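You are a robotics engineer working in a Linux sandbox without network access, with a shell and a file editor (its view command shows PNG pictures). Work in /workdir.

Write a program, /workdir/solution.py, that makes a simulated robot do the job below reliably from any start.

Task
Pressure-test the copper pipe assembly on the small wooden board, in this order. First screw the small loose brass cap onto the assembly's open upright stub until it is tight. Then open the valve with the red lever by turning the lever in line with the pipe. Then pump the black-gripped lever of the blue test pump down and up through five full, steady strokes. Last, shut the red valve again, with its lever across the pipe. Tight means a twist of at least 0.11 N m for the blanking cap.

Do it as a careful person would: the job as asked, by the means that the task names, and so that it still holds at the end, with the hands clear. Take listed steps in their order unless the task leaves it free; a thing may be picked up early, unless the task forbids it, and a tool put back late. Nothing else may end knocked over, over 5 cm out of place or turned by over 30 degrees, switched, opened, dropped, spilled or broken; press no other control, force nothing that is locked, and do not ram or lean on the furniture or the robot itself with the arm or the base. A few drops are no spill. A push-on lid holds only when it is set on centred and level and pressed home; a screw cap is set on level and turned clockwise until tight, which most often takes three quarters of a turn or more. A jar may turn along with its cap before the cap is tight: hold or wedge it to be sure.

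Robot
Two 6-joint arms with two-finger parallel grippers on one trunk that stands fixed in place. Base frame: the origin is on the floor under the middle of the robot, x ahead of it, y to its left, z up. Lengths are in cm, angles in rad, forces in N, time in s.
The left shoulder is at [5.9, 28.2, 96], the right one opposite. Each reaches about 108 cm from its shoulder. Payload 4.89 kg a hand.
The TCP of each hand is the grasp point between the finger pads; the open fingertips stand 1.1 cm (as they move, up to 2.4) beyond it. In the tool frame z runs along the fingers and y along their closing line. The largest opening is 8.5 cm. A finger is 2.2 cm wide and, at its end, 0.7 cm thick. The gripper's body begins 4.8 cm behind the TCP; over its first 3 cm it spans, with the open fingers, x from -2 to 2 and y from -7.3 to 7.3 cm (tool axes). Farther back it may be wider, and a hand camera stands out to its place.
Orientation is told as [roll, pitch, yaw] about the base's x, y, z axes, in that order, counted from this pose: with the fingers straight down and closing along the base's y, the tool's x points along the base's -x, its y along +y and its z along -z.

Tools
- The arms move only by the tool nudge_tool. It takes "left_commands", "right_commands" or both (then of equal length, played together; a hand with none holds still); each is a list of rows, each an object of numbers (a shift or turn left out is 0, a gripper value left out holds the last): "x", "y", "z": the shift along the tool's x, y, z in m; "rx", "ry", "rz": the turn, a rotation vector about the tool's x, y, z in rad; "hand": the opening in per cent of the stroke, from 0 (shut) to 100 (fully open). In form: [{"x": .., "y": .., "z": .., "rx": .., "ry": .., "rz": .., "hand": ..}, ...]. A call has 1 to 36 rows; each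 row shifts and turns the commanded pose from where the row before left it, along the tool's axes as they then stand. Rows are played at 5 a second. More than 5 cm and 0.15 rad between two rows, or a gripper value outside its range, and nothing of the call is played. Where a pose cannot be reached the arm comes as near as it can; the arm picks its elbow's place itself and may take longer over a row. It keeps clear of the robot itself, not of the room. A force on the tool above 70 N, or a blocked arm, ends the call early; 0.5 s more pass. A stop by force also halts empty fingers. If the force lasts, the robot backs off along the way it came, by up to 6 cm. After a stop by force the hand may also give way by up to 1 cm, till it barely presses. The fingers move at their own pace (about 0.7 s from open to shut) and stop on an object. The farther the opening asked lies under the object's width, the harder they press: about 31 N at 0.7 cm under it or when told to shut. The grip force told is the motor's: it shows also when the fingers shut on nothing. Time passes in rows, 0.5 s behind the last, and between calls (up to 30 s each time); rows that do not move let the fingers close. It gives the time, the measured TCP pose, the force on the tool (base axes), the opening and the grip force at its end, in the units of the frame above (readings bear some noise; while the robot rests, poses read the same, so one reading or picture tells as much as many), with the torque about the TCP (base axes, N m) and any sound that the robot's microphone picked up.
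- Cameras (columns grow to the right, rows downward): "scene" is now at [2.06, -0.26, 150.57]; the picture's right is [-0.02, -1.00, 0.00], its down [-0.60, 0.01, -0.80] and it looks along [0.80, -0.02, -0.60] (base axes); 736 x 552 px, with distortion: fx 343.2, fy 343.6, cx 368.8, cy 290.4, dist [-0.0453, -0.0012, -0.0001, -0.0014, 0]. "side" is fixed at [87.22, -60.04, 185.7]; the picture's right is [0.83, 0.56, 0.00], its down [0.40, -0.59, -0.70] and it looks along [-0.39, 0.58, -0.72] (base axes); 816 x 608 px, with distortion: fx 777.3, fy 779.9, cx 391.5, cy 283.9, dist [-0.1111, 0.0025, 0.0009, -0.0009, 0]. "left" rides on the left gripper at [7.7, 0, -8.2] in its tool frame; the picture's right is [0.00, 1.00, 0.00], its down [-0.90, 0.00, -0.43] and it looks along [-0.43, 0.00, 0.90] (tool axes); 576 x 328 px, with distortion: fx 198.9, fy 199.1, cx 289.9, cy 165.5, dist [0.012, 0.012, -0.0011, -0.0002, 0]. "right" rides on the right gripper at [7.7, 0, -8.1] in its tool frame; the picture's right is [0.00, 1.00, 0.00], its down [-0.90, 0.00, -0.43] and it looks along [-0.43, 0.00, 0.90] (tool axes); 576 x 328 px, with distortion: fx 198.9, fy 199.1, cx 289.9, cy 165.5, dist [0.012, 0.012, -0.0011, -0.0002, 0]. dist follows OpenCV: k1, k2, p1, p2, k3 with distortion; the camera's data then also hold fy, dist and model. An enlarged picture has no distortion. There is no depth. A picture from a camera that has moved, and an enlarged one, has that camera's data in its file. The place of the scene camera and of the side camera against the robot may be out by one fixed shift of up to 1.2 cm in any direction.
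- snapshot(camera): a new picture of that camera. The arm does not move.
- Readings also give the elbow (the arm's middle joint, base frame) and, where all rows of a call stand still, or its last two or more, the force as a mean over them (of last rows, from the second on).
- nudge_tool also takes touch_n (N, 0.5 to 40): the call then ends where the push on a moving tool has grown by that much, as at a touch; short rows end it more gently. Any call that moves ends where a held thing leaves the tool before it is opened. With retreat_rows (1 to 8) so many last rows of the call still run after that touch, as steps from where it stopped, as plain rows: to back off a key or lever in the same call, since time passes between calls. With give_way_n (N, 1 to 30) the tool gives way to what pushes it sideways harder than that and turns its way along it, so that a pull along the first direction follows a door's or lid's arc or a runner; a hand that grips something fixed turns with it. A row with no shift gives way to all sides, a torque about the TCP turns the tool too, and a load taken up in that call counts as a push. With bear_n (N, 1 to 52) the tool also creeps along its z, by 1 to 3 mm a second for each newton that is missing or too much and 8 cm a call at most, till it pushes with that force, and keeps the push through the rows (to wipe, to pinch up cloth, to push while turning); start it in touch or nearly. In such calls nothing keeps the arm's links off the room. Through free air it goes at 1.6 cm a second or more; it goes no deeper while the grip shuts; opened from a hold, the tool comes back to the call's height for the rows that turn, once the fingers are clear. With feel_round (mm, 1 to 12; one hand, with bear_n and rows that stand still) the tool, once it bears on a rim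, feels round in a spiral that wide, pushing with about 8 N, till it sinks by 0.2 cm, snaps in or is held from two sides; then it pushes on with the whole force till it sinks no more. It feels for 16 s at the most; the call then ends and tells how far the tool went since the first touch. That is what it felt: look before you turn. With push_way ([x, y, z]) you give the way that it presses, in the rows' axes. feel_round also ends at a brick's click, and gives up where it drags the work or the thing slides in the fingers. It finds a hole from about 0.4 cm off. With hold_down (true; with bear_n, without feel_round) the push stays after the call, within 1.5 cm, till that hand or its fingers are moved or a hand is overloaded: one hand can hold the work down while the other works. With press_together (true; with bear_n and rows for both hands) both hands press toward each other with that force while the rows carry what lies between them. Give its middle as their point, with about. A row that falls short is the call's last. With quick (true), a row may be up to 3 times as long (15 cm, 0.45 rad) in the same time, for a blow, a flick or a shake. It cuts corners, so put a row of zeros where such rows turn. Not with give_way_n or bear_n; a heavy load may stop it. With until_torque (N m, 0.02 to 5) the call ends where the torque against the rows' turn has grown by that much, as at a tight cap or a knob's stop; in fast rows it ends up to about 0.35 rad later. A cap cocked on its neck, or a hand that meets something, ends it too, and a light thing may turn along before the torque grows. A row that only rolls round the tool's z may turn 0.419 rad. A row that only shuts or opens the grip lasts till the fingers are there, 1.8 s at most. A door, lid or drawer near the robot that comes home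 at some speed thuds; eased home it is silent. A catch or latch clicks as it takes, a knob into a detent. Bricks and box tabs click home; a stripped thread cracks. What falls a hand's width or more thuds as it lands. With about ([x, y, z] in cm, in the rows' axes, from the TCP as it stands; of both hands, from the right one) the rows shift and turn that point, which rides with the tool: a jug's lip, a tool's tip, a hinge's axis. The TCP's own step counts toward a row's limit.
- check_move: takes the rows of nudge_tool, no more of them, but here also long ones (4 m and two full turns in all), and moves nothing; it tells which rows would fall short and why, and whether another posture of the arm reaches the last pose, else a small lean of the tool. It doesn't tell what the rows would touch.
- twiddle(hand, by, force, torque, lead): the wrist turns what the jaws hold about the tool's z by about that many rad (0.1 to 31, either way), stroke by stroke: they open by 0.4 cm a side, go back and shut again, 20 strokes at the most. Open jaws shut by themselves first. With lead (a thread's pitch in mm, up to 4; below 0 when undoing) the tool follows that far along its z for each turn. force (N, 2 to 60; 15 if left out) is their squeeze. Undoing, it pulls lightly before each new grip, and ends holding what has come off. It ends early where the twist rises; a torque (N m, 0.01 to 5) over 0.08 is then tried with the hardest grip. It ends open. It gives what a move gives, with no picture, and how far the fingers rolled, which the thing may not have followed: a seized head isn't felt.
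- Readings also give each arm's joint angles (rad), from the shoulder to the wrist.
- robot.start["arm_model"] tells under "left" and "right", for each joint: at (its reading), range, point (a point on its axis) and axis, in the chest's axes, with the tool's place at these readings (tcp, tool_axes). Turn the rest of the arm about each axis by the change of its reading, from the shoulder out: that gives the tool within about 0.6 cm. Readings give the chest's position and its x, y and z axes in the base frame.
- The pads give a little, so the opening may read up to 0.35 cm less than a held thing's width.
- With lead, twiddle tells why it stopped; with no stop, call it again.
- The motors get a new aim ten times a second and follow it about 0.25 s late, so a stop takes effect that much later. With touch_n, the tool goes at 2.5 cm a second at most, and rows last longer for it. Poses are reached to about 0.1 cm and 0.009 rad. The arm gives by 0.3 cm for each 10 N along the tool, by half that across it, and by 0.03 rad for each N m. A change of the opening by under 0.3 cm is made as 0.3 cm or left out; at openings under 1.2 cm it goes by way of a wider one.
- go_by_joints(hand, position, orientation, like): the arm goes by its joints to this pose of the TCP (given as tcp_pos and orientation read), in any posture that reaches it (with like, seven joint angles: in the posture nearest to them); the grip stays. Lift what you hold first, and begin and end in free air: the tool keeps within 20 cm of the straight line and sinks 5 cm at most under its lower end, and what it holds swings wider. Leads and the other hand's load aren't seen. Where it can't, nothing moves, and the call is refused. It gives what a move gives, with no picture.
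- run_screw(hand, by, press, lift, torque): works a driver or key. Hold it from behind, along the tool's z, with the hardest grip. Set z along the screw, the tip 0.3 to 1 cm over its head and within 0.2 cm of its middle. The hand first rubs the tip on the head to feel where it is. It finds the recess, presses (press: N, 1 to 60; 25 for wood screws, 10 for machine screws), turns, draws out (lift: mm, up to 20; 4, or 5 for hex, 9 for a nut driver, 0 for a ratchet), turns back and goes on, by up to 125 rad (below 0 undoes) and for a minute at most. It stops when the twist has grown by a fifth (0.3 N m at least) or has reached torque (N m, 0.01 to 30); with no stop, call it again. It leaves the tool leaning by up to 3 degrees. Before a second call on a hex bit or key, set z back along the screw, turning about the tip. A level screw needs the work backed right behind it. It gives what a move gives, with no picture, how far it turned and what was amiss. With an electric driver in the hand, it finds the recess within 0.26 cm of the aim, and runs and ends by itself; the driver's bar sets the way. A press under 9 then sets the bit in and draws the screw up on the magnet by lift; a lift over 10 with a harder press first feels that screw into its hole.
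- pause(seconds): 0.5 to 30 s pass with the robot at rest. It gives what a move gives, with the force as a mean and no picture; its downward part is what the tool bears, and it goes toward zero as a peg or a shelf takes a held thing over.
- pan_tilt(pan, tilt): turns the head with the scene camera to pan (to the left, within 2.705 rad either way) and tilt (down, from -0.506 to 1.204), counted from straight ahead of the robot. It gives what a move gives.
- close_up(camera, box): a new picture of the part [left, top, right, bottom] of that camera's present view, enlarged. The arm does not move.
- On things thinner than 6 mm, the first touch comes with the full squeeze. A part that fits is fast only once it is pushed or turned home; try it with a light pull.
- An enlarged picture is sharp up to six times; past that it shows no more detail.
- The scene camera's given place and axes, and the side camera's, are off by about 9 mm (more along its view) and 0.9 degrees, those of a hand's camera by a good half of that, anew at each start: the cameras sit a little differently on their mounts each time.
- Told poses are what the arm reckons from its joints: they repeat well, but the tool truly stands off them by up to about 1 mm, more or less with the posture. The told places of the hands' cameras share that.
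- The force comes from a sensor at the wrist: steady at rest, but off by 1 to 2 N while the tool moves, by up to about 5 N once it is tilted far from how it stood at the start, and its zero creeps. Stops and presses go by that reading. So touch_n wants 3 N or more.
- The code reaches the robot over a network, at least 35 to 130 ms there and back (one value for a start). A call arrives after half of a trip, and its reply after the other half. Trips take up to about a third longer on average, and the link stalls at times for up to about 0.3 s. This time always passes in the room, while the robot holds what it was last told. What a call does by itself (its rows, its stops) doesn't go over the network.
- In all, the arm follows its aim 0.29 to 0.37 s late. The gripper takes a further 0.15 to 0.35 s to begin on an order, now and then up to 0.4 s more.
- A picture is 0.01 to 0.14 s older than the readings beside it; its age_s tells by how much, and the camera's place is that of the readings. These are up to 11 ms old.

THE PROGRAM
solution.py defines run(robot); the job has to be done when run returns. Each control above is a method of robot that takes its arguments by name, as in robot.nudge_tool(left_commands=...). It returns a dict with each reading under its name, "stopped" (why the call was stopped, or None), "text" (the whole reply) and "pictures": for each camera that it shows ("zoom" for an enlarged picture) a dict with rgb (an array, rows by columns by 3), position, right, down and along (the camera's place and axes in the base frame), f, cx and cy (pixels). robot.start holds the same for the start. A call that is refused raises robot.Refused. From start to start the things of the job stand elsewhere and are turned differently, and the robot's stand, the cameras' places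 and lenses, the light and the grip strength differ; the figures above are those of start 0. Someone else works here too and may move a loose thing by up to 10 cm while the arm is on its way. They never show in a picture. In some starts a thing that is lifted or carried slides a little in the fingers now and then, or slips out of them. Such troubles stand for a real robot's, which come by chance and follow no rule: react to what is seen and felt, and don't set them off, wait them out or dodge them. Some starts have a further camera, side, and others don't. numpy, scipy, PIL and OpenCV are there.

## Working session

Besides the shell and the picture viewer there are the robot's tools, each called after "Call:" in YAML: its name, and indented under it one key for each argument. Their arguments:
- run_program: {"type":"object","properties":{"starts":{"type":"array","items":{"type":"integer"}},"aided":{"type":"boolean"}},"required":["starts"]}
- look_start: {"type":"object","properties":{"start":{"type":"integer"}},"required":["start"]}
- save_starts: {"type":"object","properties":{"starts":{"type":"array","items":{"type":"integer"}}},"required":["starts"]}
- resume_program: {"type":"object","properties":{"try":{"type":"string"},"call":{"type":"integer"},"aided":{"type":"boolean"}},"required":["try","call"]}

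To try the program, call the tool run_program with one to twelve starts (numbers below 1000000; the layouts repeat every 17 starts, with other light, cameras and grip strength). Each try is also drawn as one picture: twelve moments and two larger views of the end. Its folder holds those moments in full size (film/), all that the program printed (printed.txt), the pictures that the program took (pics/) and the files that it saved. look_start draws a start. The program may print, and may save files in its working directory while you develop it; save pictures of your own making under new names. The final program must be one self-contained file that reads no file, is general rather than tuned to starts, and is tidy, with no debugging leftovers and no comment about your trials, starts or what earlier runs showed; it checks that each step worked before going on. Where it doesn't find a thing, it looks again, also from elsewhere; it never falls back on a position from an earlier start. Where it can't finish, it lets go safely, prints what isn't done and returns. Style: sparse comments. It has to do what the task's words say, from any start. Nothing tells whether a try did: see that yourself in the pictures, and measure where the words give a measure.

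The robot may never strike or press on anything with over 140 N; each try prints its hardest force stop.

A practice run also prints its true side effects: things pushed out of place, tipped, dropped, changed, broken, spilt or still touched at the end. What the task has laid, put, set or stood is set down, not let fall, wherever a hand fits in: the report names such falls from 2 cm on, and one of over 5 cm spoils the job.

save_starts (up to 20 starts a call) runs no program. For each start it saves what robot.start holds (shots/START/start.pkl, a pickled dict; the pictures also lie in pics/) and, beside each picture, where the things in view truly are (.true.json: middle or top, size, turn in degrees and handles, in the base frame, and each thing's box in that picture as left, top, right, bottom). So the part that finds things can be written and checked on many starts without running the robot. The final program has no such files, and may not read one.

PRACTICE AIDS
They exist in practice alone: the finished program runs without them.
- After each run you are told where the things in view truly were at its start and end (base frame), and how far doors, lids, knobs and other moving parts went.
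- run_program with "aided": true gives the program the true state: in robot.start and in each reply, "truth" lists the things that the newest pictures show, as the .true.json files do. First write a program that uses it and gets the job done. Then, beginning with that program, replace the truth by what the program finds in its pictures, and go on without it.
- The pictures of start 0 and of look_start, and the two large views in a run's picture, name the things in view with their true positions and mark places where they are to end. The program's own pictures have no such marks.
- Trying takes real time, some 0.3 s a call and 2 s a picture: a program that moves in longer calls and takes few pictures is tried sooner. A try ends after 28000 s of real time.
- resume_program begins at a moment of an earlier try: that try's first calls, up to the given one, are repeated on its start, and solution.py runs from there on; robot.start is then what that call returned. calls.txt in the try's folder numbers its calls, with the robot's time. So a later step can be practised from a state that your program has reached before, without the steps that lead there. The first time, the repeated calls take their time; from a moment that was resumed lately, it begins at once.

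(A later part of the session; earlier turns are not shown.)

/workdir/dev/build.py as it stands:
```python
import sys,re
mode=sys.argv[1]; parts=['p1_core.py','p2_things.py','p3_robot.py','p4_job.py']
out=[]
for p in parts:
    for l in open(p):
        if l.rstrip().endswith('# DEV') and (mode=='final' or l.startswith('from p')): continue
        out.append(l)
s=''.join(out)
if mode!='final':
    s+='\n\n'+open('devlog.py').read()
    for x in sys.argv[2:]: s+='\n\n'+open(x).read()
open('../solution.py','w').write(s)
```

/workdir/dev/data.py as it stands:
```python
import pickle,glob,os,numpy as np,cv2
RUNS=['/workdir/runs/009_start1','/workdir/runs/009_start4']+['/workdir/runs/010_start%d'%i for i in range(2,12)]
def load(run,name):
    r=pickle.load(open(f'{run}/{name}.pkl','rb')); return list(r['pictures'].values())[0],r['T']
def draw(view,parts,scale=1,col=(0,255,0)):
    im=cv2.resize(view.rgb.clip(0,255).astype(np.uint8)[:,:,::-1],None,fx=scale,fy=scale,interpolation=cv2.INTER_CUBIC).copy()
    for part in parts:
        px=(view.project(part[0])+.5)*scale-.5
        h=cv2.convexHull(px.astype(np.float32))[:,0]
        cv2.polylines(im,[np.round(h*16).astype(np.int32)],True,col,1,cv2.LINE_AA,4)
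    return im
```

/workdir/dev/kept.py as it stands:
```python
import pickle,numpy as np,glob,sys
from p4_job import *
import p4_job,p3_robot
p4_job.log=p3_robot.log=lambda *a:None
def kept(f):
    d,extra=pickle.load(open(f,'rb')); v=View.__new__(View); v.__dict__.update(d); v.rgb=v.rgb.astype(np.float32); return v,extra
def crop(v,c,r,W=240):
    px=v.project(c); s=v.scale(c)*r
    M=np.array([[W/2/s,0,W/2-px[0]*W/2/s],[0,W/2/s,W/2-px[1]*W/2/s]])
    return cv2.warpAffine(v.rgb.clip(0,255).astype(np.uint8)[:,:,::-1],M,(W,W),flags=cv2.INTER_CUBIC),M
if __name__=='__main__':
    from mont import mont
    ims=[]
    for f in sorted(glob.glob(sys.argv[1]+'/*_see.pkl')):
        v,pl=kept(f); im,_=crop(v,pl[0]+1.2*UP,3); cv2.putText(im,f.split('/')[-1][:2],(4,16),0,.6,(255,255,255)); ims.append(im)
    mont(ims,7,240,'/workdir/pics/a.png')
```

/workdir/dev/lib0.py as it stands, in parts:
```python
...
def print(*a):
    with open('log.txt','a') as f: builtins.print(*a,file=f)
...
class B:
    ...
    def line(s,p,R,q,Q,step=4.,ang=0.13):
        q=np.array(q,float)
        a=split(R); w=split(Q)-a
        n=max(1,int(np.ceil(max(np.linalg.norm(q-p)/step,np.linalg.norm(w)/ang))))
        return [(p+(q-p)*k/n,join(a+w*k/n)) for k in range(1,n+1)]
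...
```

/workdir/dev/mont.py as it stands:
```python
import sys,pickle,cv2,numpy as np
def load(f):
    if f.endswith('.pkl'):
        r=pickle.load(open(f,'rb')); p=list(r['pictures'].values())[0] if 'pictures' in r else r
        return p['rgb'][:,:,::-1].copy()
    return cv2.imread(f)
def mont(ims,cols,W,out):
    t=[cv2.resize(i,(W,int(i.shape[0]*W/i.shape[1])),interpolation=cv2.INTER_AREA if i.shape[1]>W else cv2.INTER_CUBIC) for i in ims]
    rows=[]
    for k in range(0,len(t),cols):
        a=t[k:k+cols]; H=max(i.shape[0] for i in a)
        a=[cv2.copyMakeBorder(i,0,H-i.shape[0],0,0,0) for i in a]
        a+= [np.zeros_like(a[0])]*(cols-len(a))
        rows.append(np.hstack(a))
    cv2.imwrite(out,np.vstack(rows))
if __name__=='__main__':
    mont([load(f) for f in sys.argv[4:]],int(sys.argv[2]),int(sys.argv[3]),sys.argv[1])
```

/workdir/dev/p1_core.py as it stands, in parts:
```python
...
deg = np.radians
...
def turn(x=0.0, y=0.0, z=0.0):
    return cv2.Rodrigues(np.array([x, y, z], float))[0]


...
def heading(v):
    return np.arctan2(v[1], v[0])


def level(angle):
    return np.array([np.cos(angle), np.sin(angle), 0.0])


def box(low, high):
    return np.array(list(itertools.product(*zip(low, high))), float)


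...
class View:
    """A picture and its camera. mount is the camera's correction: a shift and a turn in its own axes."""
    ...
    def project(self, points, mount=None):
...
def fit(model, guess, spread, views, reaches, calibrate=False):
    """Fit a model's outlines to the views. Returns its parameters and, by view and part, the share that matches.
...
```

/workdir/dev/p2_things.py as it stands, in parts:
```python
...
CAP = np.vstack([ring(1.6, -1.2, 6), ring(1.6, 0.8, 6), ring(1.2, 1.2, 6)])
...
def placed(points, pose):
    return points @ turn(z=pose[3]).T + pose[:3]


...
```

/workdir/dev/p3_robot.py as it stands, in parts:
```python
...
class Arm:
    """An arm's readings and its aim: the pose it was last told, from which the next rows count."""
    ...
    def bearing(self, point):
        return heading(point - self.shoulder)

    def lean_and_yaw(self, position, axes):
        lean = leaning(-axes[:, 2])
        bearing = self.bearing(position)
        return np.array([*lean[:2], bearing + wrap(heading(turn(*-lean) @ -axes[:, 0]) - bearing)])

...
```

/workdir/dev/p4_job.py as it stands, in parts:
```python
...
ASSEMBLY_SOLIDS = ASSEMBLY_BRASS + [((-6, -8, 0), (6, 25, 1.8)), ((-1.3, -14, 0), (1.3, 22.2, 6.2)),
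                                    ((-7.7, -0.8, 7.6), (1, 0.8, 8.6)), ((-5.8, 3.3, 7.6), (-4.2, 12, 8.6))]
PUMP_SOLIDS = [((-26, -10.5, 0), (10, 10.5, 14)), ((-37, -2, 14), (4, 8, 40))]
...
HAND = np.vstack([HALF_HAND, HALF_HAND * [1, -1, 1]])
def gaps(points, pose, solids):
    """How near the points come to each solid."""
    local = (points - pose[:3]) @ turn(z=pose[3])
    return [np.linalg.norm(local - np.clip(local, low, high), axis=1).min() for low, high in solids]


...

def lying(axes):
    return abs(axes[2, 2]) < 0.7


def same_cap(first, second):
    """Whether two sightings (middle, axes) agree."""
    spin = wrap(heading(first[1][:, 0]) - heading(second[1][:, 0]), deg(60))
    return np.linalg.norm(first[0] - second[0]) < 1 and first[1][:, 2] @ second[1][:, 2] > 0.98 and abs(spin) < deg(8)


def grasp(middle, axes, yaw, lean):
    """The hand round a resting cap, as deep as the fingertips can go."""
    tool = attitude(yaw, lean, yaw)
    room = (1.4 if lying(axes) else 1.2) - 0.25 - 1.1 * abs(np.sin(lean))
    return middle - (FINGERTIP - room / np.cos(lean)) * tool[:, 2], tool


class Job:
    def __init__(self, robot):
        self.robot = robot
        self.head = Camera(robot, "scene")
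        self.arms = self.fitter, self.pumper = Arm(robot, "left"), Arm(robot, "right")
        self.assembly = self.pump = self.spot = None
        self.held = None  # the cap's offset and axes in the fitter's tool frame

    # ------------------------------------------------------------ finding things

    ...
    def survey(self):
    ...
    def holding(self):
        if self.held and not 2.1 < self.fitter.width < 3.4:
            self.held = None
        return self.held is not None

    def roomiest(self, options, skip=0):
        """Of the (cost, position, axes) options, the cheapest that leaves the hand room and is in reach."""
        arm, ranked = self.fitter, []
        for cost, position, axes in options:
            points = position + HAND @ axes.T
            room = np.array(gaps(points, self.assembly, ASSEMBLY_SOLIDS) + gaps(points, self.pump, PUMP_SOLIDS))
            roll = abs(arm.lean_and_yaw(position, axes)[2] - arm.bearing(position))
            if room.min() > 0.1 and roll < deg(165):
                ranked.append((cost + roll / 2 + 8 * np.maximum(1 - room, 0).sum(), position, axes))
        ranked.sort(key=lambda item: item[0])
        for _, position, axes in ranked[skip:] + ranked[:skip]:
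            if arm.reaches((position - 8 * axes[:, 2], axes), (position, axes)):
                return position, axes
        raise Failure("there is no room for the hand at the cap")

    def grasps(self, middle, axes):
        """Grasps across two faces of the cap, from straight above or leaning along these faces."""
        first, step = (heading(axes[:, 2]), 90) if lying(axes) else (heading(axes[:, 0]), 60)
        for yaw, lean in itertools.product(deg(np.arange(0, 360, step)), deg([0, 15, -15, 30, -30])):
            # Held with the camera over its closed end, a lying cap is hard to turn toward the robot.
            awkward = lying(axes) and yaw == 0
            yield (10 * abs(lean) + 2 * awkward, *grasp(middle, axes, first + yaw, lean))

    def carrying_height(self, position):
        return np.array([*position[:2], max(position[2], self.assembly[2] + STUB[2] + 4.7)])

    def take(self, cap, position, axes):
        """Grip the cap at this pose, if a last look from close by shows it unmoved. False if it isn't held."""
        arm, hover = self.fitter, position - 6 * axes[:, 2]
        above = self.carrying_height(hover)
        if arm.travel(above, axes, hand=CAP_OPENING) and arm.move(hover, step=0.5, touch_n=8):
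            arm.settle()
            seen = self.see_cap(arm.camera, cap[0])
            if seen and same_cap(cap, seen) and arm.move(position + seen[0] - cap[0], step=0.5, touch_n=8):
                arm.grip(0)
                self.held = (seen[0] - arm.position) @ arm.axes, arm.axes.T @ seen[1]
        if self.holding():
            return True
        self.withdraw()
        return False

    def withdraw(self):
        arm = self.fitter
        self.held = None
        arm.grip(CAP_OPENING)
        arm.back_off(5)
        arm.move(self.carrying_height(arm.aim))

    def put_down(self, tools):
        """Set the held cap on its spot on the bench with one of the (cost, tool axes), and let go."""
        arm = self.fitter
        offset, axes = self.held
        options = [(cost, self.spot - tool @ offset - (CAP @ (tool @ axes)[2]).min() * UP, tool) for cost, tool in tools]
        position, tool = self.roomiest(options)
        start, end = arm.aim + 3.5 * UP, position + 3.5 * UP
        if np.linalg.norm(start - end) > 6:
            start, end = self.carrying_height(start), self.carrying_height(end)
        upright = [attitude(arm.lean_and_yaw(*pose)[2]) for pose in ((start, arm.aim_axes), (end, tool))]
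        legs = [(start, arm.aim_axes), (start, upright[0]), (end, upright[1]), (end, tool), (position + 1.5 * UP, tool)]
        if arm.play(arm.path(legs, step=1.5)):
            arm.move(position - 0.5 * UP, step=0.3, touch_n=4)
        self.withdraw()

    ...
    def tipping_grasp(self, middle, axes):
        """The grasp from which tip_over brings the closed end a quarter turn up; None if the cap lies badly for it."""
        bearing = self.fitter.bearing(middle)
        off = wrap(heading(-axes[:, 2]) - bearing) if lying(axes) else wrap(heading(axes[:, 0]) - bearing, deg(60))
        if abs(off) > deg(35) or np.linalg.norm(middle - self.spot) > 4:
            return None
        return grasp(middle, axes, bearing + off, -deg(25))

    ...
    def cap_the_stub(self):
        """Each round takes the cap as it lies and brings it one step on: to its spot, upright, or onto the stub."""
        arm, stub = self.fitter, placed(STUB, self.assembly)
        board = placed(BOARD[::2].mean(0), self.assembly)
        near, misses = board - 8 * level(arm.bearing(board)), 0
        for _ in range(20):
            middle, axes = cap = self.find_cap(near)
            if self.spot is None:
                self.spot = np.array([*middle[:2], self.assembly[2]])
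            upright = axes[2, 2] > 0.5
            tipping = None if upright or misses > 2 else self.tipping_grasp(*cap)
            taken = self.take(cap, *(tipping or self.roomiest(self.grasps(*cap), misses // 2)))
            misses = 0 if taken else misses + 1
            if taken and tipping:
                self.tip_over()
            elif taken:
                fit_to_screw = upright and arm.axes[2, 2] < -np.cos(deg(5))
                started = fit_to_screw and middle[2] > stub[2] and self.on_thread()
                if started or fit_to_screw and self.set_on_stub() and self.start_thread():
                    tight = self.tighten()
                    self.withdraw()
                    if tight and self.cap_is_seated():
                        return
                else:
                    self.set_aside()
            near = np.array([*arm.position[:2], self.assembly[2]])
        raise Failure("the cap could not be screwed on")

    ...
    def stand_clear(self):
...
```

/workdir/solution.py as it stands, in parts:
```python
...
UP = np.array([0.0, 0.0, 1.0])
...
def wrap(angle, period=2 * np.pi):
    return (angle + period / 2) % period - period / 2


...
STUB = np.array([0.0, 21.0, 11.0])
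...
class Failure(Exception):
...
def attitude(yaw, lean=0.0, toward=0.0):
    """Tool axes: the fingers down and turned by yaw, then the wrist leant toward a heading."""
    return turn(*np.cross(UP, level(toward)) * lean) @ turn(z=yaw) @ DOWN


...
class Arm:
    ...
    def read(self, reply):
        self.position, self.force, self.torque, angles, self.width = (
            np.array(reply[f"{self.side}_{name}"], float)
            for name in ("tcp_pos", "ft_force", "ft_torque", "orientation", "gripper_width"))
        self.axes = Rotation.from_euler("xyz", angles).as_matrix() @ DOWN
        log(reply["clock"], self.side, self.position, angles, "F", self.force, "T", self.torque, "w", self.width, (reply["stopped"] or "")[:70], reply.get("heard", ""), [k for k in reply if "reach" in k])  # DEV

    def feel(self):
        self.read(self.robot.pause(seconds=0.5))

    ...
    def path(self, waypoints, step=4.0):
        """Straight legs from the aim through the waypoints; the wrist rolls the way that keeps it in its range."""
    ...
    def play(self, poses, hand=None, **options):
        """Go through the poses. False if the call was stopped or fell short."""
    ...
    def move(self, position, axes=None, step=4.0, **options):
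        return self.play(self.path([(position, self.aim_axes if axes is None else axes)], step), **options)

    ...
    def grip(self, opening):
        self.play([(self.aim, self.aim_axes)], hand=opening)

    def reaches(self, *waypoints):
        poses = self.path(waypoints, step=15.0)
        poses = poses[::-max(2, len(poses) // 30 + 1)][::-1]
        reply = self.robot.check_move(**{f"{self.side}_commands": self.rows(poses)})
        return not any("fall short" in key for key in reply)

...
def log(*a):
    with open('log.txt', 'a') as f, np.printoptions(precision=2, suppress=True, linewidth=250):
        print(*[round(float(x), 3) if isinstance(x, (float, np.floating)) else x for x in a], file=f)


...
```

Call:
run_program:
  starts: [5,3,17]

```text
start 5: the program ran to its end; ended at 372 s after 229 calls; force stops 0; side effects: none; picture: runs/017_start5/film.png
truly, at the start (base frame, cm): test manifold middle [74.0, 11.5, 95.5], turned -90.0 degrees; test line valve middle [71.7, 3.0, 98.1], turned to 0.0 degrees (shut 0.0, open 90.0); test pump lever middle [71.3, -30.0, 121.9], turned to -0.0 degrees (shut 0.0, open 30.0)
truly, at the end (base frame, cm): test manifold middle [74.0, 11.5, 95.5], turned -90.0 degrees; test line valve middle [71.7, 3.0, 98.1], turned to 0.0 degrees (shut 0.0, open 90.0); test pump lever middle [71.3, -30.0, 121.9], turned to -0.0 degrees (shut 0.0, open 30.0)
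truly, parts that move: test line valve turns from 0 (shut) to 90 (open) degrees: 0 at the start, 0 to 0 on the way, 0 at the end; test pump lever turns from 0 (shut) to 30 (open) degrees: -0 at the start, -0 to -0 on the way, -0 at the end; release valve turns from 0 (shut) to 90 (open) degrees: 0 at the start, 0 to 0 on the way, 0 at the end; pipe bender lever turns from 0 (shut) to 130 (open) degrees: 0 at the start, 0 to 0 on the way, 0 at the end; spanners drawer slides from 0 (shut) to 360 (open) mm: 0 at the start, 0 to 0 on the way, 0 at the end
staged [ 0. -0. -1.]
capped

start 3: the program ran to its end; ended at 406 s after 265 calls; force stops 0; side effects: none; picture: runs/017_start3/film.png
truly, at the start (base frame, cm): test manifold middle [79.0, 6.5, 95.5], turned -90.0 degrees; test line valve middle [76.7, -2.0, 98.1], turned to 0.0 degrees (shut 0.0, open 90.0); test pump lever middle [76.3, -35.0, 121.9], turned to -0.0 degrees (shut 0.0, open 30.0); pipe bender lever middle [70.6, 38.1, 96.7], turned to 0.0 degrees (shut 0.0, open 130.0); release valve middle [75.0, 5.6, 98.1], turned to 0.0 degrees (shut 0.0, open 90.0); blanking cap middle [66.0, 5.0, 91.2], turned 180.0 degrees
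truly, at the end (base frame, cm): test manifold middle [79.0, 6.5, 95.5], turned -90.0 degrees; test line valve middle [76.7, -2.0, 98.1], turned to 0.0 degrees (shut 0.0, open 90.0); test pump lever middle [76.3, -35.0, 121.9], turned to -0.0 degrees (shut 0.0, open 30.0)
truly, parts that move: test line valve turns from 0 (shut) to 90 (open) degrees: 0 at the start, 0 to 0 on the way, 0 at the end; test pump lever turns from 0 (shut) to 30 (open) degrees: -0 at the start, -0 to -0 on the way, -0 at the end; pipe bender lever turns from 0 (shut) to 130 (open) degrees: 0 at the start, 0 to 0 on the way, 0 at the end; release valve turns from 0 (shut) to 90 (open) degrees: 0 at the start, 0 to 0 on the way, 0 at the end; spanners drawer slides from 0 (shut) to 360 (open) mm: 0 at the start, 0 to 0 on the way, 0 at the end
staged [ 0.  0. -1.]
capped

start 17: the program ran to its end; ended at 290 s after 188 calls; force stops 0; side effects: test cap tipped; picture: runs/017_start17/film.png
truly, at the start (base frame, cm): test manifold middle [74.0, 11.5, 95.5], turned -90.0 degrees; test line valve middle [71.7, 3.0, 98.1], turned to 0.0 degrees (shut 0.0, open 90.0); test pump lever middle [71.3, -30.0, 121.9], turned to -0.0 degrees (shut 0.0, open 30.0); pipe bender lever middle [65.6, 43.1, 96.7], turned to 0.0 degrees (shut 0.0, open 130.0); release valve middle [70.0, 10.6, 98.1], turned to 0.0 degrees (shut 0.0, open 90.0); blanking cap middle [61.0, 10.0, 91.2], turned 180.0 degrees; last length of the copper pipe middle [60.0, 57.2, 90.5], turned to -0.0 degrees (shut 0.0, open 45.0)
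truly, at the end (base frame, cm): test manifold middle [74.0, 11.5, 95.5], turned -90.0 degrees; test line valve middle [71.7, 3.0, 98.1], turned to 0.0 degrees (shut 0.0, open 90.0); test pump lever middle [71.3, -30.0, 121.9], turned to -0.0 degrees (shut 0.0, open 30.0)
truly, parts that move: test line valve turns from 0 (shut) to 90 (open) degrees: 0 at the start, 0 to 0 on the way, 0 at the end; test pump lever turns from 0 (shut) to 30 (open) degrees: -0 at the start, -0 to -0 on the way, -0 at the end; pipe bender lever turns from 0 (shut) to 130 (open) degrees: 0 at the start, 0 to 0 on the way, 0 at the end; release valve turns from 0 (shut) to 90 (open) degrees: 0 at the start, 0 to 0 on the way, 0 at the end; last length of the copper pipe turns from 0 (shut) to 45 (open) degrees: -0 at the start, -0 to -0 on the way, -0 at the end; spanners drawer slides from 0 (shut) to 360 (open) mm: 0 at the start, 0 to 0 on the way, 0 at the end
staged [ 0. -0. -1.]
FAILED there is no room for the hand at the cap
```

```bash
cd /workdir/runs; for s in 5 3 17; do echo "== $s"; grep -E "^(see|held|touch|seated|STAGED)|left the tool|crack" 017_start$s/log.txt | cut -c1-130; done; tail -25 017_start17/log.txt | cut -c1-180; tail -8 017_start17/calls.txt
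```

```text
== 5
see left 0.912 [60.95 10.11 91.38] [-0.  0.  1.] 29.736
see left 0.944 [60.89 10.1  91.39] [-0.  0.  1.] 29.488
see left 0.933 [60.39 10.71 91.59] [-0.88 -0.47  0.  ] -62.017
see left 0.754 [60.38 10.68 91.58] [-0.88 -0.47  0.  ] -61.953
89.7 left [60.84 10.17 96.2 ] [ 0.    0.01 -0.32] F [ 0.3 -0.5  0.1] T [0.05 0.03 0.01] w 0.0 stopped in row 24 (left hand): the h
see left 0.914 [59.99  9.66 91.58] [ 0.84 -0.54 -0.  ] 57.18
see left 0.882 [59.92  9.67 91.57] [ 0.84 -0.54  0.  ] 57.169
see left 0.943 [60.71 10.01 91.39] [ 0. -0. -1.] -3.386
STAGED [60.71 10.01 91.39] [ 0. -0. -1.]
see left 0.898 [60.69 10.05 91.4 ] [ 0.  0. -1.] 56.697
see left 0.965 [60.63 10.01 91.4 ] [ 0.  0. -1.] -3.465
156.1 left [59.75  9.43 96.48] [ 0.    0.2  -2.68] F [-0.1  0.6  0.4] T [-0.07  0.02  0.  ] w 0.0 stopped in row 30 (left hand): t
see left 0.962 [59.95  9.85 91.41] [ 0. -0. -1.] 39.171
see left 0.961 [59.88  9.85 91.4 ] [ 0.  0. -1.] -20.956
see left 0.934 [60.16 10.73 91.57] [0.89 0.46 0.  ] 117.123
see left 0.88 [60.16 10.71 91.59] [0.89 0.46 0.  ] 117.167
see left 0.845 [60.86 10.18 91.56] [-0.47 -0.88 -0.  ] -28.224
see left 0.922 [60.87 10.14 91.6 ] [-0.48 -0.88 -0.  ] -28.629
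see left 0.854 [60.83 10.24 91.57] [-0.95  0.31 -0.  ] -107.927
see left 0.853 [60.75 10.24 91.56] [-0.95  0.3  -0.  ] -107.673
see left 0.803 [60.88 10.22 91.38] [-0. -0.  1.] 9.987
see left 0.939 [60.86 10.2  91.4 ] [-0. -0.  1.] 9.884
held 0.671 [-0.17  0.01  1.35] [ 74.88  24.23 104.55] [0. 0. 1.]
touch True [0.02 0.01 0.01]
seated 0.863 [ 0.   -0.02  1.3 ] [-0. -0.  1.]
== 3
see left 0.921 [66.02  4.9  91.28] [-0. -0.  1.] 29.941
see left 0.868 [65.98  4.9  91.28] [-0.  0.  1.] 29.559
45.7 left [65.43  5.24 96.38] [ 0.   -0.3  -0.52] F [ 0.1  0.1 -0.1] T [-0.01  0.   -0.01] w 0.0 stopped in row 5 (left hand): the
see left 0.911 [67.01  4.25 91.26] [-0. -0.  1.] 23.963
see left 0.878 [66.9   4.25 91.29] [-0.  0.  1.] 23.926
see left 0.895 [65.46  5.36 91.47] [-0.91 -0.42 -0.  ] -65.406
see left 0.785 [65.41  5.33 91.47] [-0.91 -0.42  0.  ] -65.438
see left 0.882 [65.89  4.62 91.45] [ 0.93 -0.36  0.  ] 68.609
see left 0.792 [65.8   4.59 91.49] [ 0.93 -0.36  0.  ] 68.608
see left 0.975 [64.76  4.25 91.29] [ 0.  0. -1.] 24.018
STAGED [64.76  4.25 91.29] [ 0.  0. -1.]
see left 0.894 [64.74  4.24 91.29] [ 0.  0. -1.] 23.986
see left 0.926 [64.69  4.25 91.3 ] [ 0. -0. -1.] 23.976
172.9 left [64.13  4.75 96.3 ] [ 0.   -0.08 -0.63] F [-0.4  0.1 -0.3] T [ 0.01 -0.08  0.  ] w 0.0 stopped in row 7 (left hand): th
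see left 0.927 [65.59  1.32 91.49] [-0.27  0.96 -0.  ] -164.487
see left 0.735 [65.52  1.32 91.52] [-0.27  0.96  0.  ] -164.593
see left 0.888 [65.99  4.9  91.45] [-0.93  0.37 -0.  ] -111.809
see left 0.889 [65.95  4.89 91.47] [-0.93  0.37 -0.  ] -111.689
231.4 left [64.98  4.42 95.91] [ 0.01  0.42 -2.73] F [ 0.2  0.4 -0.1] T [-0.04 -0.02 -0.02] w 0.0 stopped in row 30 (left hand): t
see left 0.944 [63.86  5.22 91.46] [0.98 0.19 0.  ] 101.131
see left 0.705 [63.84  5.23 91.51] [ 0.98  0.19 -0.  ] 101.157
see left 0.89 [65.97  4.63 91.46] [-0.93  0.37 -0.  ] -111.729
see left 0.904 [65.94  4.64 91.48] [-0.93  0.37 -0.  ] -111.525
see left 0.945 [66.11  4.8  91.27] [-0.  0.  1.] 52.905
see left 0.92 [66.05  4.81 91.29] [-0. -0.  1.] 52.674
325.3 left [ 66.07   4.78 102.54] [-0.   -0.   -0.12] F [-0.5 -0.3 -0.2] T [ 0.03 -0.09 -0.01] w 0.0 stopped in row 6 (left hand):
see left 0.956 [64.52  3.48 91.26] [-0. -0.  1.] 57.511
see left 0.905 [64.49  3.47 91.28] [-0. -0.  1.] 57.483
held 0.66 [0.1  0.06 1.51] [ 80.    18.77 104.13] [ 0.   -0.01  1.  ]
touch True [0.04 0.04 0.07]
seated 0.773 [-0.01  0.02  1.3 ] [-0. -0.  1.]
== 17
see left 0.943 [60.93 10.18 91.29] [-0.  0.  1.] 29.45
see left 0.926 [60.89 10.15 91.26] [-0. -0.  1.] 29.727
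see left 0.92 [60.22 10.81 91.48] [-0.87 -0.49 -0.  ] -60.591
see left 0.858 [60.24 10.79 91.52] [-0.87 -0.49  0.  ] -60.655
84.3 left [60.22 10.71 96.17] [ 0.   -0.   -2.52] F [ 0.   0.7 -0.3] T [-0.12  0.02 -0.01] w 0.0 stopped in row 5 (left hand): the
see left 0.91 [58.44 14.16 91.48] [-0.77 -0.64 -0.  ] -49.973
see left 0.762 [58.39 14.17 91.53] [-0.77 -0.64 -0.  ] -49.952
see left 0.901 [60.92 10.55 91.45] [ 0.95 -0.31  0.  ] 71.878
see left 0.825 [60.85 10.55 91.47] [ 0.95 -0.31  0.  ] 71.947
see left 0.96 [60.32 10.21 91.28] [ 0. -0. -1.] -10.033
STAGED [60.32 10.21 91.28] [ 0. -0. -1.]
see left 0.929 [60.3  10.24 91.28] [ 0.  0. -1.] -10.035
see left 0.945 [60.23 10.17 91.3 ] [ 0.  0. -1.] 49.927
see left 0.928 [60.05 10.81 91.47] [0.87 0.49 0.  ] 119.115
see left 0.913 [60.02 10.76 91.5 ] [0.87 0.48 0.  ] 118.969
217.8 left [60.38 10.61 95.98] [ 0.    0.   -0.46] F [0.2 1.  0. ] T [-0.16  0.05  0.  ] w 0.0 stopped in row 12 (left hand): the 
see left 0.952 [63.13 11.42 91.29] [ 0.  0. -1.] 30.954
see left 0.905 [63.01 11.41 91.32] [ 0.  0. -1.] 30.852
see left 0.935 [60.03 10.83 91.48] [0.89 0.45 0.  ] 116.846
see left 0.903 [59.97 10.82 91.47] [0.89 0.45 0.  ] 116.87
276.8 left [60.06 10.85 96.02] [-0.    0.    0.18] F [0.  0.8 0.3] T [-0.11  0.02 -0.01] w 0.0 stopped in row 7 (left hand): the h
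see left 0.864 [65.67 12.31 91.5 ] [-0.99  0.13 -0.  ] -97.713
248.8 left [59.69  9.65 93.1 ] [ 0.    0.91 -2.67] F [-0.6  0.1  2.6] T [-0.08  0.03 -0.04] w 2.76 stopped in row 7 (left hand): the force on the tool changed by as much  []
249.9 left [59.68  9.65 93.11] [ 0.    0.91 -2.67] F [-0.7  0.3  2.4] T [-0.09  0.05 -0.04] w 2.76   []
251.2 left [59.68  9.65 93.1 ] [ 0.    0.9  -2.67] F [-1.   0.4  1.1] T [-0.1   0.05 -0.05] w 4.68   []
252.3 left [56.21  7.84 96.17] [ 0.    0.91 -2.68] F [-1.2 -0.1  1. ] T [-0.05  0.02 -0.03] w 4.68   []
253.6 left [ 56.22   7.84 105.78] [ 0.    0.9  -2.68] F [-0.8  0.3  0.8] T [-0.09  0.02 -0.05] w 4.68   []
258.7 left [ 52.41   9.24 114.76] [ 0.   -0.17 -0.39] F [0.3 1.  0.3] T [-0.14  0.06 -0.03] w 8.52   []
259.7 left [ 52.43   9.25 114.76] [ 0.   -0.17 -0.39] F [0.7 0.8 0.2] T [-0.11  0.11 -0.03] w 8.52   []
see left 0.935 [60.03 10.83 91.48] [0.89 0.45 0.  ] 116.846
263.2 left [ 59.98  10.89 105.76] [-0.    0.    0.47] F [-0.1  0.2  0. ] T [-0.05  0.    0.01] w 4.72   []
264.3 left [ 59.98  10.88 105.75] [-0.    0.    0.47] F [0.  0.8 0. ] T [-0.12  0.01  0.  ] w 4.72   []
268.0 left [59.99 10.89 98.53] [-0.    0.    0.47] F [-0.3  0.9  0.1] T [-0.14 -0.04  0.01] w 4.72   []
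269.1 left [60.   10.89 98.55] [-0.    0.    0.47] F [-0.1  0.9  0.2] T [-0.12 -0.01  0.01] w 4.72   []
see left 0.903 [59.97 10.82 91.47] [0.89 0.45 0.  ] 116.87
272.9 left [59.94 10.88 92.54] [-0.    0.    0.47] F [-0.2  0.7  0.2] T [-0.11 -0.01  0.  ] w 4.72   []
274.8 left [59.95 10.88 92.55] [-0.    0.    0.47] F [-0.1  0.7  0.3] T [-0.1  0.   0. ] w 3.16   []
276.8 left [60.06 10.85 96.02] [-0.    0.    0.18] F [0.  0.8 0.3] T [-0.11  0.02 -0.01] w 0.0 stopped in row 7 (left hand): the held thing left the tool; the comman  []
277.9 left [60.06 10.87 96.02] [-0.    0.    0.18] F [0.1 0.7 0.2] T [-0.1   0.02  0.  ] w 0.0   []
279.4 left [60.06 10.87 96.02] [-0.    0.    0.18] F [0.1 0.8 0.2] T [-0.12  0.03 -0.01] w 4.68   []
280.5 left [ 60.03  10.89 101.  ] [-0.    0.    0.18] F [ 0.5  0.5 -0.5] T [-0.08  0.08 -0.01] w 4.68   []
281.6 left [ 60.02  10.87 105.8 ] [-0.    0.    0.18] F [ 0.2  0.5 -0.4] T [-0.07  0.05  0.  ] w 4.68   []
283.8 left [ 56.07  12.07 114.71] [ 0.   -0.18 -0.31] F [0.8 1.  0.5] T [-0.14  0.15 -0.03] w 8.52   []
284.9 left [ 56.08  12.06 114.72] [ 0.   -0.18 -0.31] F [0.8 1.  0.5] T [-0.15  0.14 -0.03] w 8.52   []
see left 0.864 [65.67 12.31 91.5 ] [-0.99  0.13 -0.  ] -97.713
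287.9 left [ 44.01  34.28 135.98] [ 0.   -0.   -0.01] F [ 0.4  0.3 -0.5] T [-0.05  0.07 -0.02] w 8.52   []
289.8 right [ 43.86 -34.14 136.05] [0.01 0.   0.  ] F [-0.1 -0.1 -1.1] T [ 0.01  0.   -0.01] w 8.52   []
181 280.5 s nudge_tool
182 281.6 s nudge_tool
183 283.8 s nudge_tool
184 284.9 s pause
185 285.0 s snapshot
186 285.1 s close_up
187 287.9 s nudge_tool
188 289.8 s nudge_tool
```

```bash
cd /workdir/dev; ls ../runs/017_start17/pics | tail -8; python - <<'E'
from kept import *
from mont import mont
from data import *
cal=pickle.load(open('calib.pkl','rb')); run=RUNS[4]; m,x,d=cal[run]
ims=[]
for n in ('m1','m2','m3','s1'):
    p,T=load(run,n); v=View(p,m if n[0]=='m' else np.zeros(6))
    if n=='s1': fit(assembly_model,x,[1e-3]*5,[v],[5,4,3,2,1.5,1,.6],True)
    im,M=crop(v,placed([-4,10,5],x),10,600)
    for lo,hi in ASSEMBLY_SOLIDS:
        B=box(lo,hi); q=v.project(placed(B,x))@M[:,:2].T+M[:,2]
        for i in range(8):
            for j in range(i):
                if (B[i]!=B[j]).sum()==1: cv2.line(im,tuple(q[i].round().astype(int)),tuple(q[j].round().astype(int)),(0,255,0),1,cv2.LINE_AA)
    ims.append(im)
f=sorted(glob.glob('../runs/017_start17/pics/*.png'))
ims+=[cv2.imread(f[-2]),cv2.imread(f[-1])]
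mont(ims,3,600,'/workdir/pics/a.png')
E
```

```text
203_left.json
203_left.png
204_zoom.json
204_zoom.png
216_left.json
216_left.png
217_zoom.json
217_zoom.png
```

View /workdir/pics/a.png

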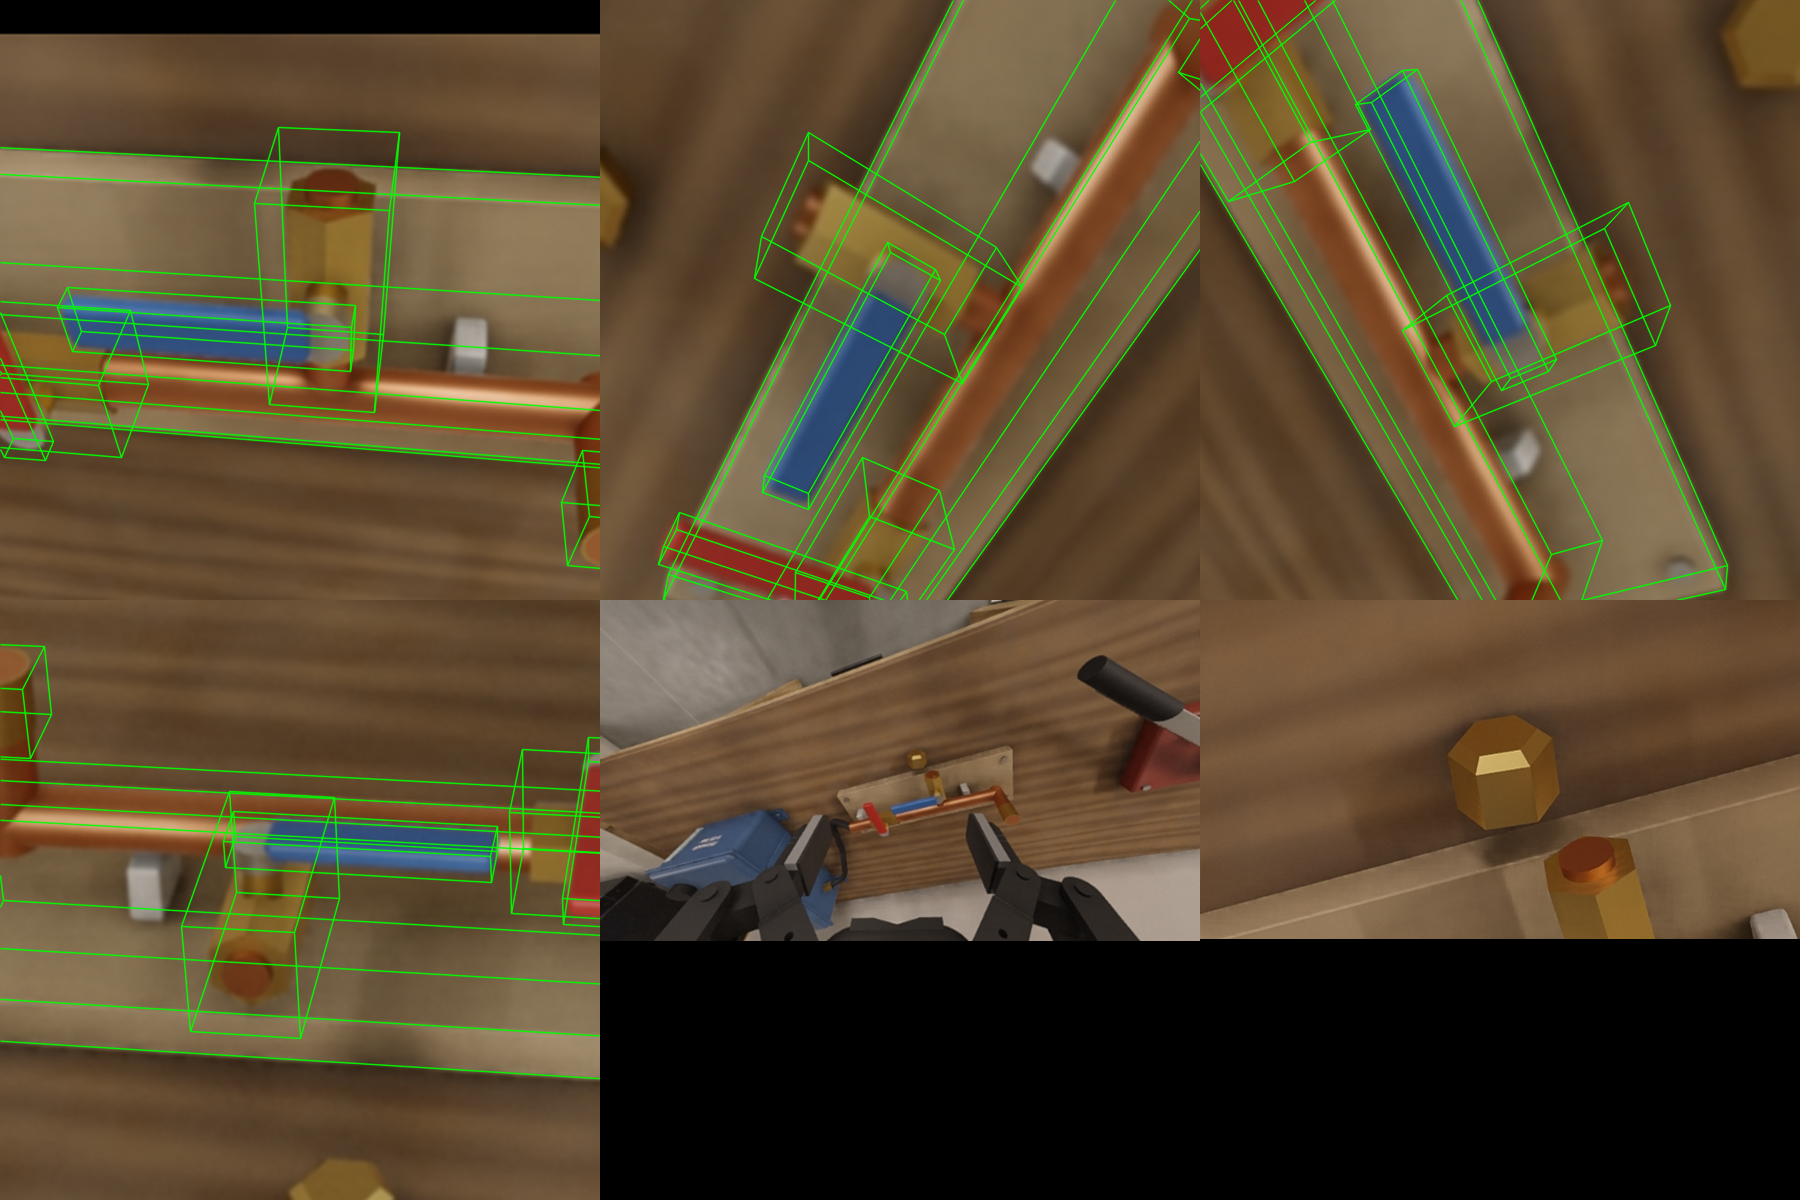

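```bash
cd /workdir/dev; python - <<'E'
import pickle
st=pickle.load(open('../shots/0/start.pkl','rb'))
for j in st['arm_model']['left']['joints'] if 'joints' in st['arm_model']['left'] else [st['arm_model']['left']]: print(j)
E
cat > t11.py <<'E'
from kept import *
import sys
pose=np.array([75,3,90,0,0.]); sh=np.array([5.9,28.2,96])
LO=np.array([s[0] for s in ASSEMBLY_SOLIDS]); HI=np.array([s[1] for s in ASSEMBLY_SOLIDS])
def room(position,axes):
    p=position+HAND@axes.T-pose[:3]
    g=np.linalg.norm(p[:,None]-np.clip(p[:,None],LO,HI),axis=2).min()
    return min(g,p[HAND[:,2]<-2,2].min()-.5)
class A: shoulder=sh
A.bearing=Arm.bearing; A.lean_and_yaw=Arm.lean_and_yaw; arm=A()
def feasible(middle,axes,leans,skews,shifts,roll):
    first,step=(heading(axes[:,2]),90) if lying(axes) else (heading(axes[:,0]),60)
    for lean,skew,shift,yaw in itertools.product(leans,skews,shifts,range(0,360,step)):
        p,t=grasp(middle,axes,first+deg(yaw+skew),deg(lean)); p=p+shift*level(first+deg(yaw+skew))
        if abs(arm.lean_and_yaw(p,t)[2]-arm.bearing(p))<deg(roll) and room(p,t)>.1: return True
    return False
rng=np.random.default_rng(0); S=[]
while len(S)<300:
    x,y=rng.uniform(-13,6),rng.uniform(0,28); z=1.8 if (-6<x<6 and -8<y<25) else 0
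    ly=rng.random()<.6; ax=turn(z=rng.uniform(0,6.28))@turn(x=np.pi/2*ly); c=np.array([x,y,z+(1.39 if ly else 1.2)])
    p=c+CAP@ax.T*.98
    if (np.linalg.norm(p[:,None]-np.clip(p[:,None],LO,HI),axis=2)==0).any(): continue
    S.append((c+pose[:3],ax))
for name,o in dict(now=((0,15,-15,30,-30),(0,),(0,),165),lean=((0,15,-15,30,-30,45,-45),(0,),(0,),165),shift=((0,15,-15,30,-30,45,-45),(0,),(0,.8,-.8),165),all=((0,15,-15,30,-30,45,-45),(0,20,-20),(0,.8,-.8),165),roll=((0,15,-15,30,-30,45,-45),(0,20,-20),(0,.8,-.8),181)).items():
    S=[s for s in S if not feasible(*s,*o)]; print(name,len(S))
for c,a in S: print((c-pose[:3]).round(1),a[:,2].round(1))
E
python t11.py
```

```text
{'at': [0.00855, -0.0658, 0.0, 1.41215, 1.346, 1.57045, 0.0089], 'range': [[-2.96706, 2.96706], [-1.65806, 1.95477], [0.0, 0.0], [0.03491, 2.86234], [-1.15192, 4.76475], [-2.96706, 2.96706], [-3.05433, 3.05433]], 'point': [[6.0, 42.0, 0.0], [5.88, 28.2, 0.0], [5.88, 28.2, 0.0], [3.2, 41.32, 42.41], [41.41, 41.0, 51.14], [41.3, 28.3, 51.14], [51.3, 28.21, 41.13]], 'axis': [[0.0, 0.0, -1.0], [0.0086, 1.0, 0.0], [0.0, 0.0, 0.0], [0.0086, 1.0, 0.0], [-0.0086, -1.0, 0.0], [1.0, -0.0086, -0.0002], [0.0002, 0.0003, 1.0]], 'slides': [False, False, False, False, False, False, False], 'tcp': [51.3, 28.2, 26.93], 'tool_axes': [[-1.0, -0.0002, 0.0002], [-0.0002, 1.0, -0.0003], [-0.0002, -0.0003, -1.0]]}
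now 75
lean 66
shift 31
all 18
roll 17
[-5.3  5.6  3.2] [-0.5  0.9  0. ]
[-3.9  6.5  3. ] [0. 0. 1.]
[-3.3  0.7  3.2] [-0.7 -0.7  0. ]
[-3.   6.3  3. ] [0. 0. 1.]
[-4.2  8.   3.2] [-0.9  0.3  0. ]
[-4.8 14.3  3.2] [-1.  -0.2  0. ]
[-3.5  5.6  3. ] [0. 0. 1.]
[-3.9 15.4  3.2] [0.3 1.  0. ]
[-4.1 15.5  3.2] [-1. -0.  0.]
[-3.9  5.5  3.2] [ 0.3 -1.   0. ]
[-4.7 14.9  3. ] [0. 0. 1.]
[-4.1 15.5  3.2] [ 0.3 -0.9  0. ]
[-3.7  4.8  3.2] [-0.7  0.8  0. ]
[-2.9  4.   3. ] [0. 0. 1.]
[-5.1  2.4  3.2] [-0.5  0.9  0. ]
[-4.8  3.7  3. ] [0. 0. 1.]
[-4.1 15.9  3.2] [-0.3  1.   0. ]
```

```bash
cd /workdir/dev; python - <<'E'
s=open('p4_job.py').read()
def rep(a,b):
    global s
    assert s.count(a)==1,(s.count(a),a)
    s=s.replace(a,b)
def between(a,b,new):
    global s
    i=s.index(a); j=s.index(b,i); s=s[:i]+new+s[j:]
rep('''def same_cap(''','''def flats(axes):
    """A yaw at which the jaws lie flat on a resting cap, and the step to the next such yaw."""
    return (heading(axes[:, 2]), deg(90)) if lying(axes) else (heading(axes[:, 0]), deg(60))


def same_cap(''')
between('    def roomiest(','    def carrying_height','''    def roomiest(self, options):
        """Of the (cost, position, axes) options, the cheapest that leaves the hand room and is in reach."""
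        arm, ranked = self.fitter, []
        for cost, position, axes in options:
            points = position + HAND @ axes.T
            over_bench = points[HAND[:, 2] < -2, 2].min() - self.assembly[2] - 0.5
            room = np.array([over_bench, *gaps(points, self.assembly, ASSEMBLY_SOLIDS),
                             *gaps(points, self.pump, PUMP_SOLIDS)])
            roll = abs(arm.lean_and_yaw(position, axes)[2] - arm.bearing(position))
            tried = sum(np.trace(axes.T @ missed) > 2.8 for missed in self.missed)
            if room.min() > 0.1 and roll < deg(165):
                ranked.append((cost + roll / 2 + 8 * np.maximum(1 - room, 0).sum() + 4 * tried, position, axes))
        for _, position, axes in sorted(ranked, key=lambda option: option[0])[:30]:
            if arm.reaches((position - 8 * axes[:, 2], axes), (position, axes)):
                return position, axes
        raise Failure("there is no room for the hand at the cap")

''')
rep('''def lying(axes):''','''def lying(axes):''')
rep('''class Job:''','''def grasps(middle, axes):
    """Grasps with their costs: square from above, or for cramped places leaning, skewed or off-centre."""
    first, step = flats(axes)
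    for yaw, lean, skew, shift in itertools.product(np.arange(0, deg(359), step), deg(np.arange(-45, 46, 15)),
                                                    deg([0, 20, -20]), (0, 0.8, -0.8)):
        position, tool = grasp(middle, axes, first + yaw + skew, lean)
        # Held with the camera over its closed end, a lying cap is hard to turn toward the robot.
        awkward = lying(axes) and yaw == 0
        cost = 10 * abs(lean) + 10 * abs(skew) + 4 * abs(shift) + 2 * awkward
        yield cost, position + shift * level(first + yaw + skew), tool


class Job:''')
rep('''                arm.grip(0)
                self.held = (seen[0] - arm.position) @ arm.axes, arm.axes.T @ seen[1]
        if self.holding():
            return True
        self.withdraw()
        return False
''','''                arm.grip(0)
                first, step = flats(seen[1])
                squared = turn(z=wrap(heading(-axes[:, 0]) - first, step)) @ seen[1]
                self.held = (seen[0] - arm.position) @ arm.axes * [1, 0, 1], arm.axes.T @ squared
        if self.holding():
            self.missed.clear()
            return True
        self.missed.append(axes)
        self.withdraw()
        return False
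''')
s=s.replace("arm.move(hover, step=0.5, touch_n=8)","arm.move(hover, step=0.5, touch_n=5)").replace("arm.move(position + seen[0] - cap[0], step=0.5, touch_n=8)","arm.move(position + seen[0] - cap[0], step=0.5, touch_n=5)")
rep('''tool frame
''','''tool frame
        self.missed = []  # tool axes of the grasps that failed since the last good one
''')
rep("start, end = arm.aim + 3.5 * UP, position + 3.5 * UP","drawn = arm.aim - 3.5 * arm.aim_axes[:, 2]\n        start, end = drawn, position + 3.5 * UP")
rep("legs = [(start, arm.aim_axes), (start, upright[0]), (end, upright[1]), (end, tool), (position + 1.5 * UP, tool)]","legs = [(drawn, arm.aim_axes), (start, arm.aim_axes), (start, upright[0]),\n                (end, upright[1]), (end, tool), (position + 1.5 * UP, tool)]")
rep("near, misses = board - 8 * level(arm.bearing(board)), 0","near = board - 8 * level(arm.bearing(board))")
between("            tipping = None if upright","            if taken and tipping","""            tipping = None if upright or self.missed else self.tipping_grasp(*cap)
            taken = self.take(cap, *(tipping or self.roomiest(grasps(*cap))))
""")
open('p4_job.py','w').write(s)
E
cat > stage5.py <<'E'
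def run(robot):
    job = Job(robot); arm = job.fitter
    rng = np.random.default_rng(int(robot.start['pictures']['scene']['rgb'].astype(int).sum()))
    job.survey(); stub = placed(STUB, job.assembly)
    left = [4]
    def set_on_stub():
        if not left[0]: return Job.set_on_stub(job)
        left[0] -= 1
        off = np.array([-rng.choice([rng.uniform(0, 2), rng.uniform(0, 7)]), rng.normal(0, .3), 0])
        tool = attitude(arm.bearing(stub) + deg(125))
        start, above = job.carrying_height(arm.aim), job.carrying_height(stub + off)
        arm.play(arm.path([(start, arm.aim_axes), (above, tool)], step=2))
        log('STAGED drop', off, job.holding()); arm.grip(55); arm.feel()
        return False
    job.set_on_stub = set_on_stub
    for k in range(2):
        try:
            job.cap_the_stub(); print('capped'); break
        except Failure as e:
            print('FAILED', e, left)
            if 'screwed' not in str(e): break
    job.stand_clear()
E
python build.py dev stage5.py; grep -n "self.grasps" ../solution.py
```

```text
(no output)
```

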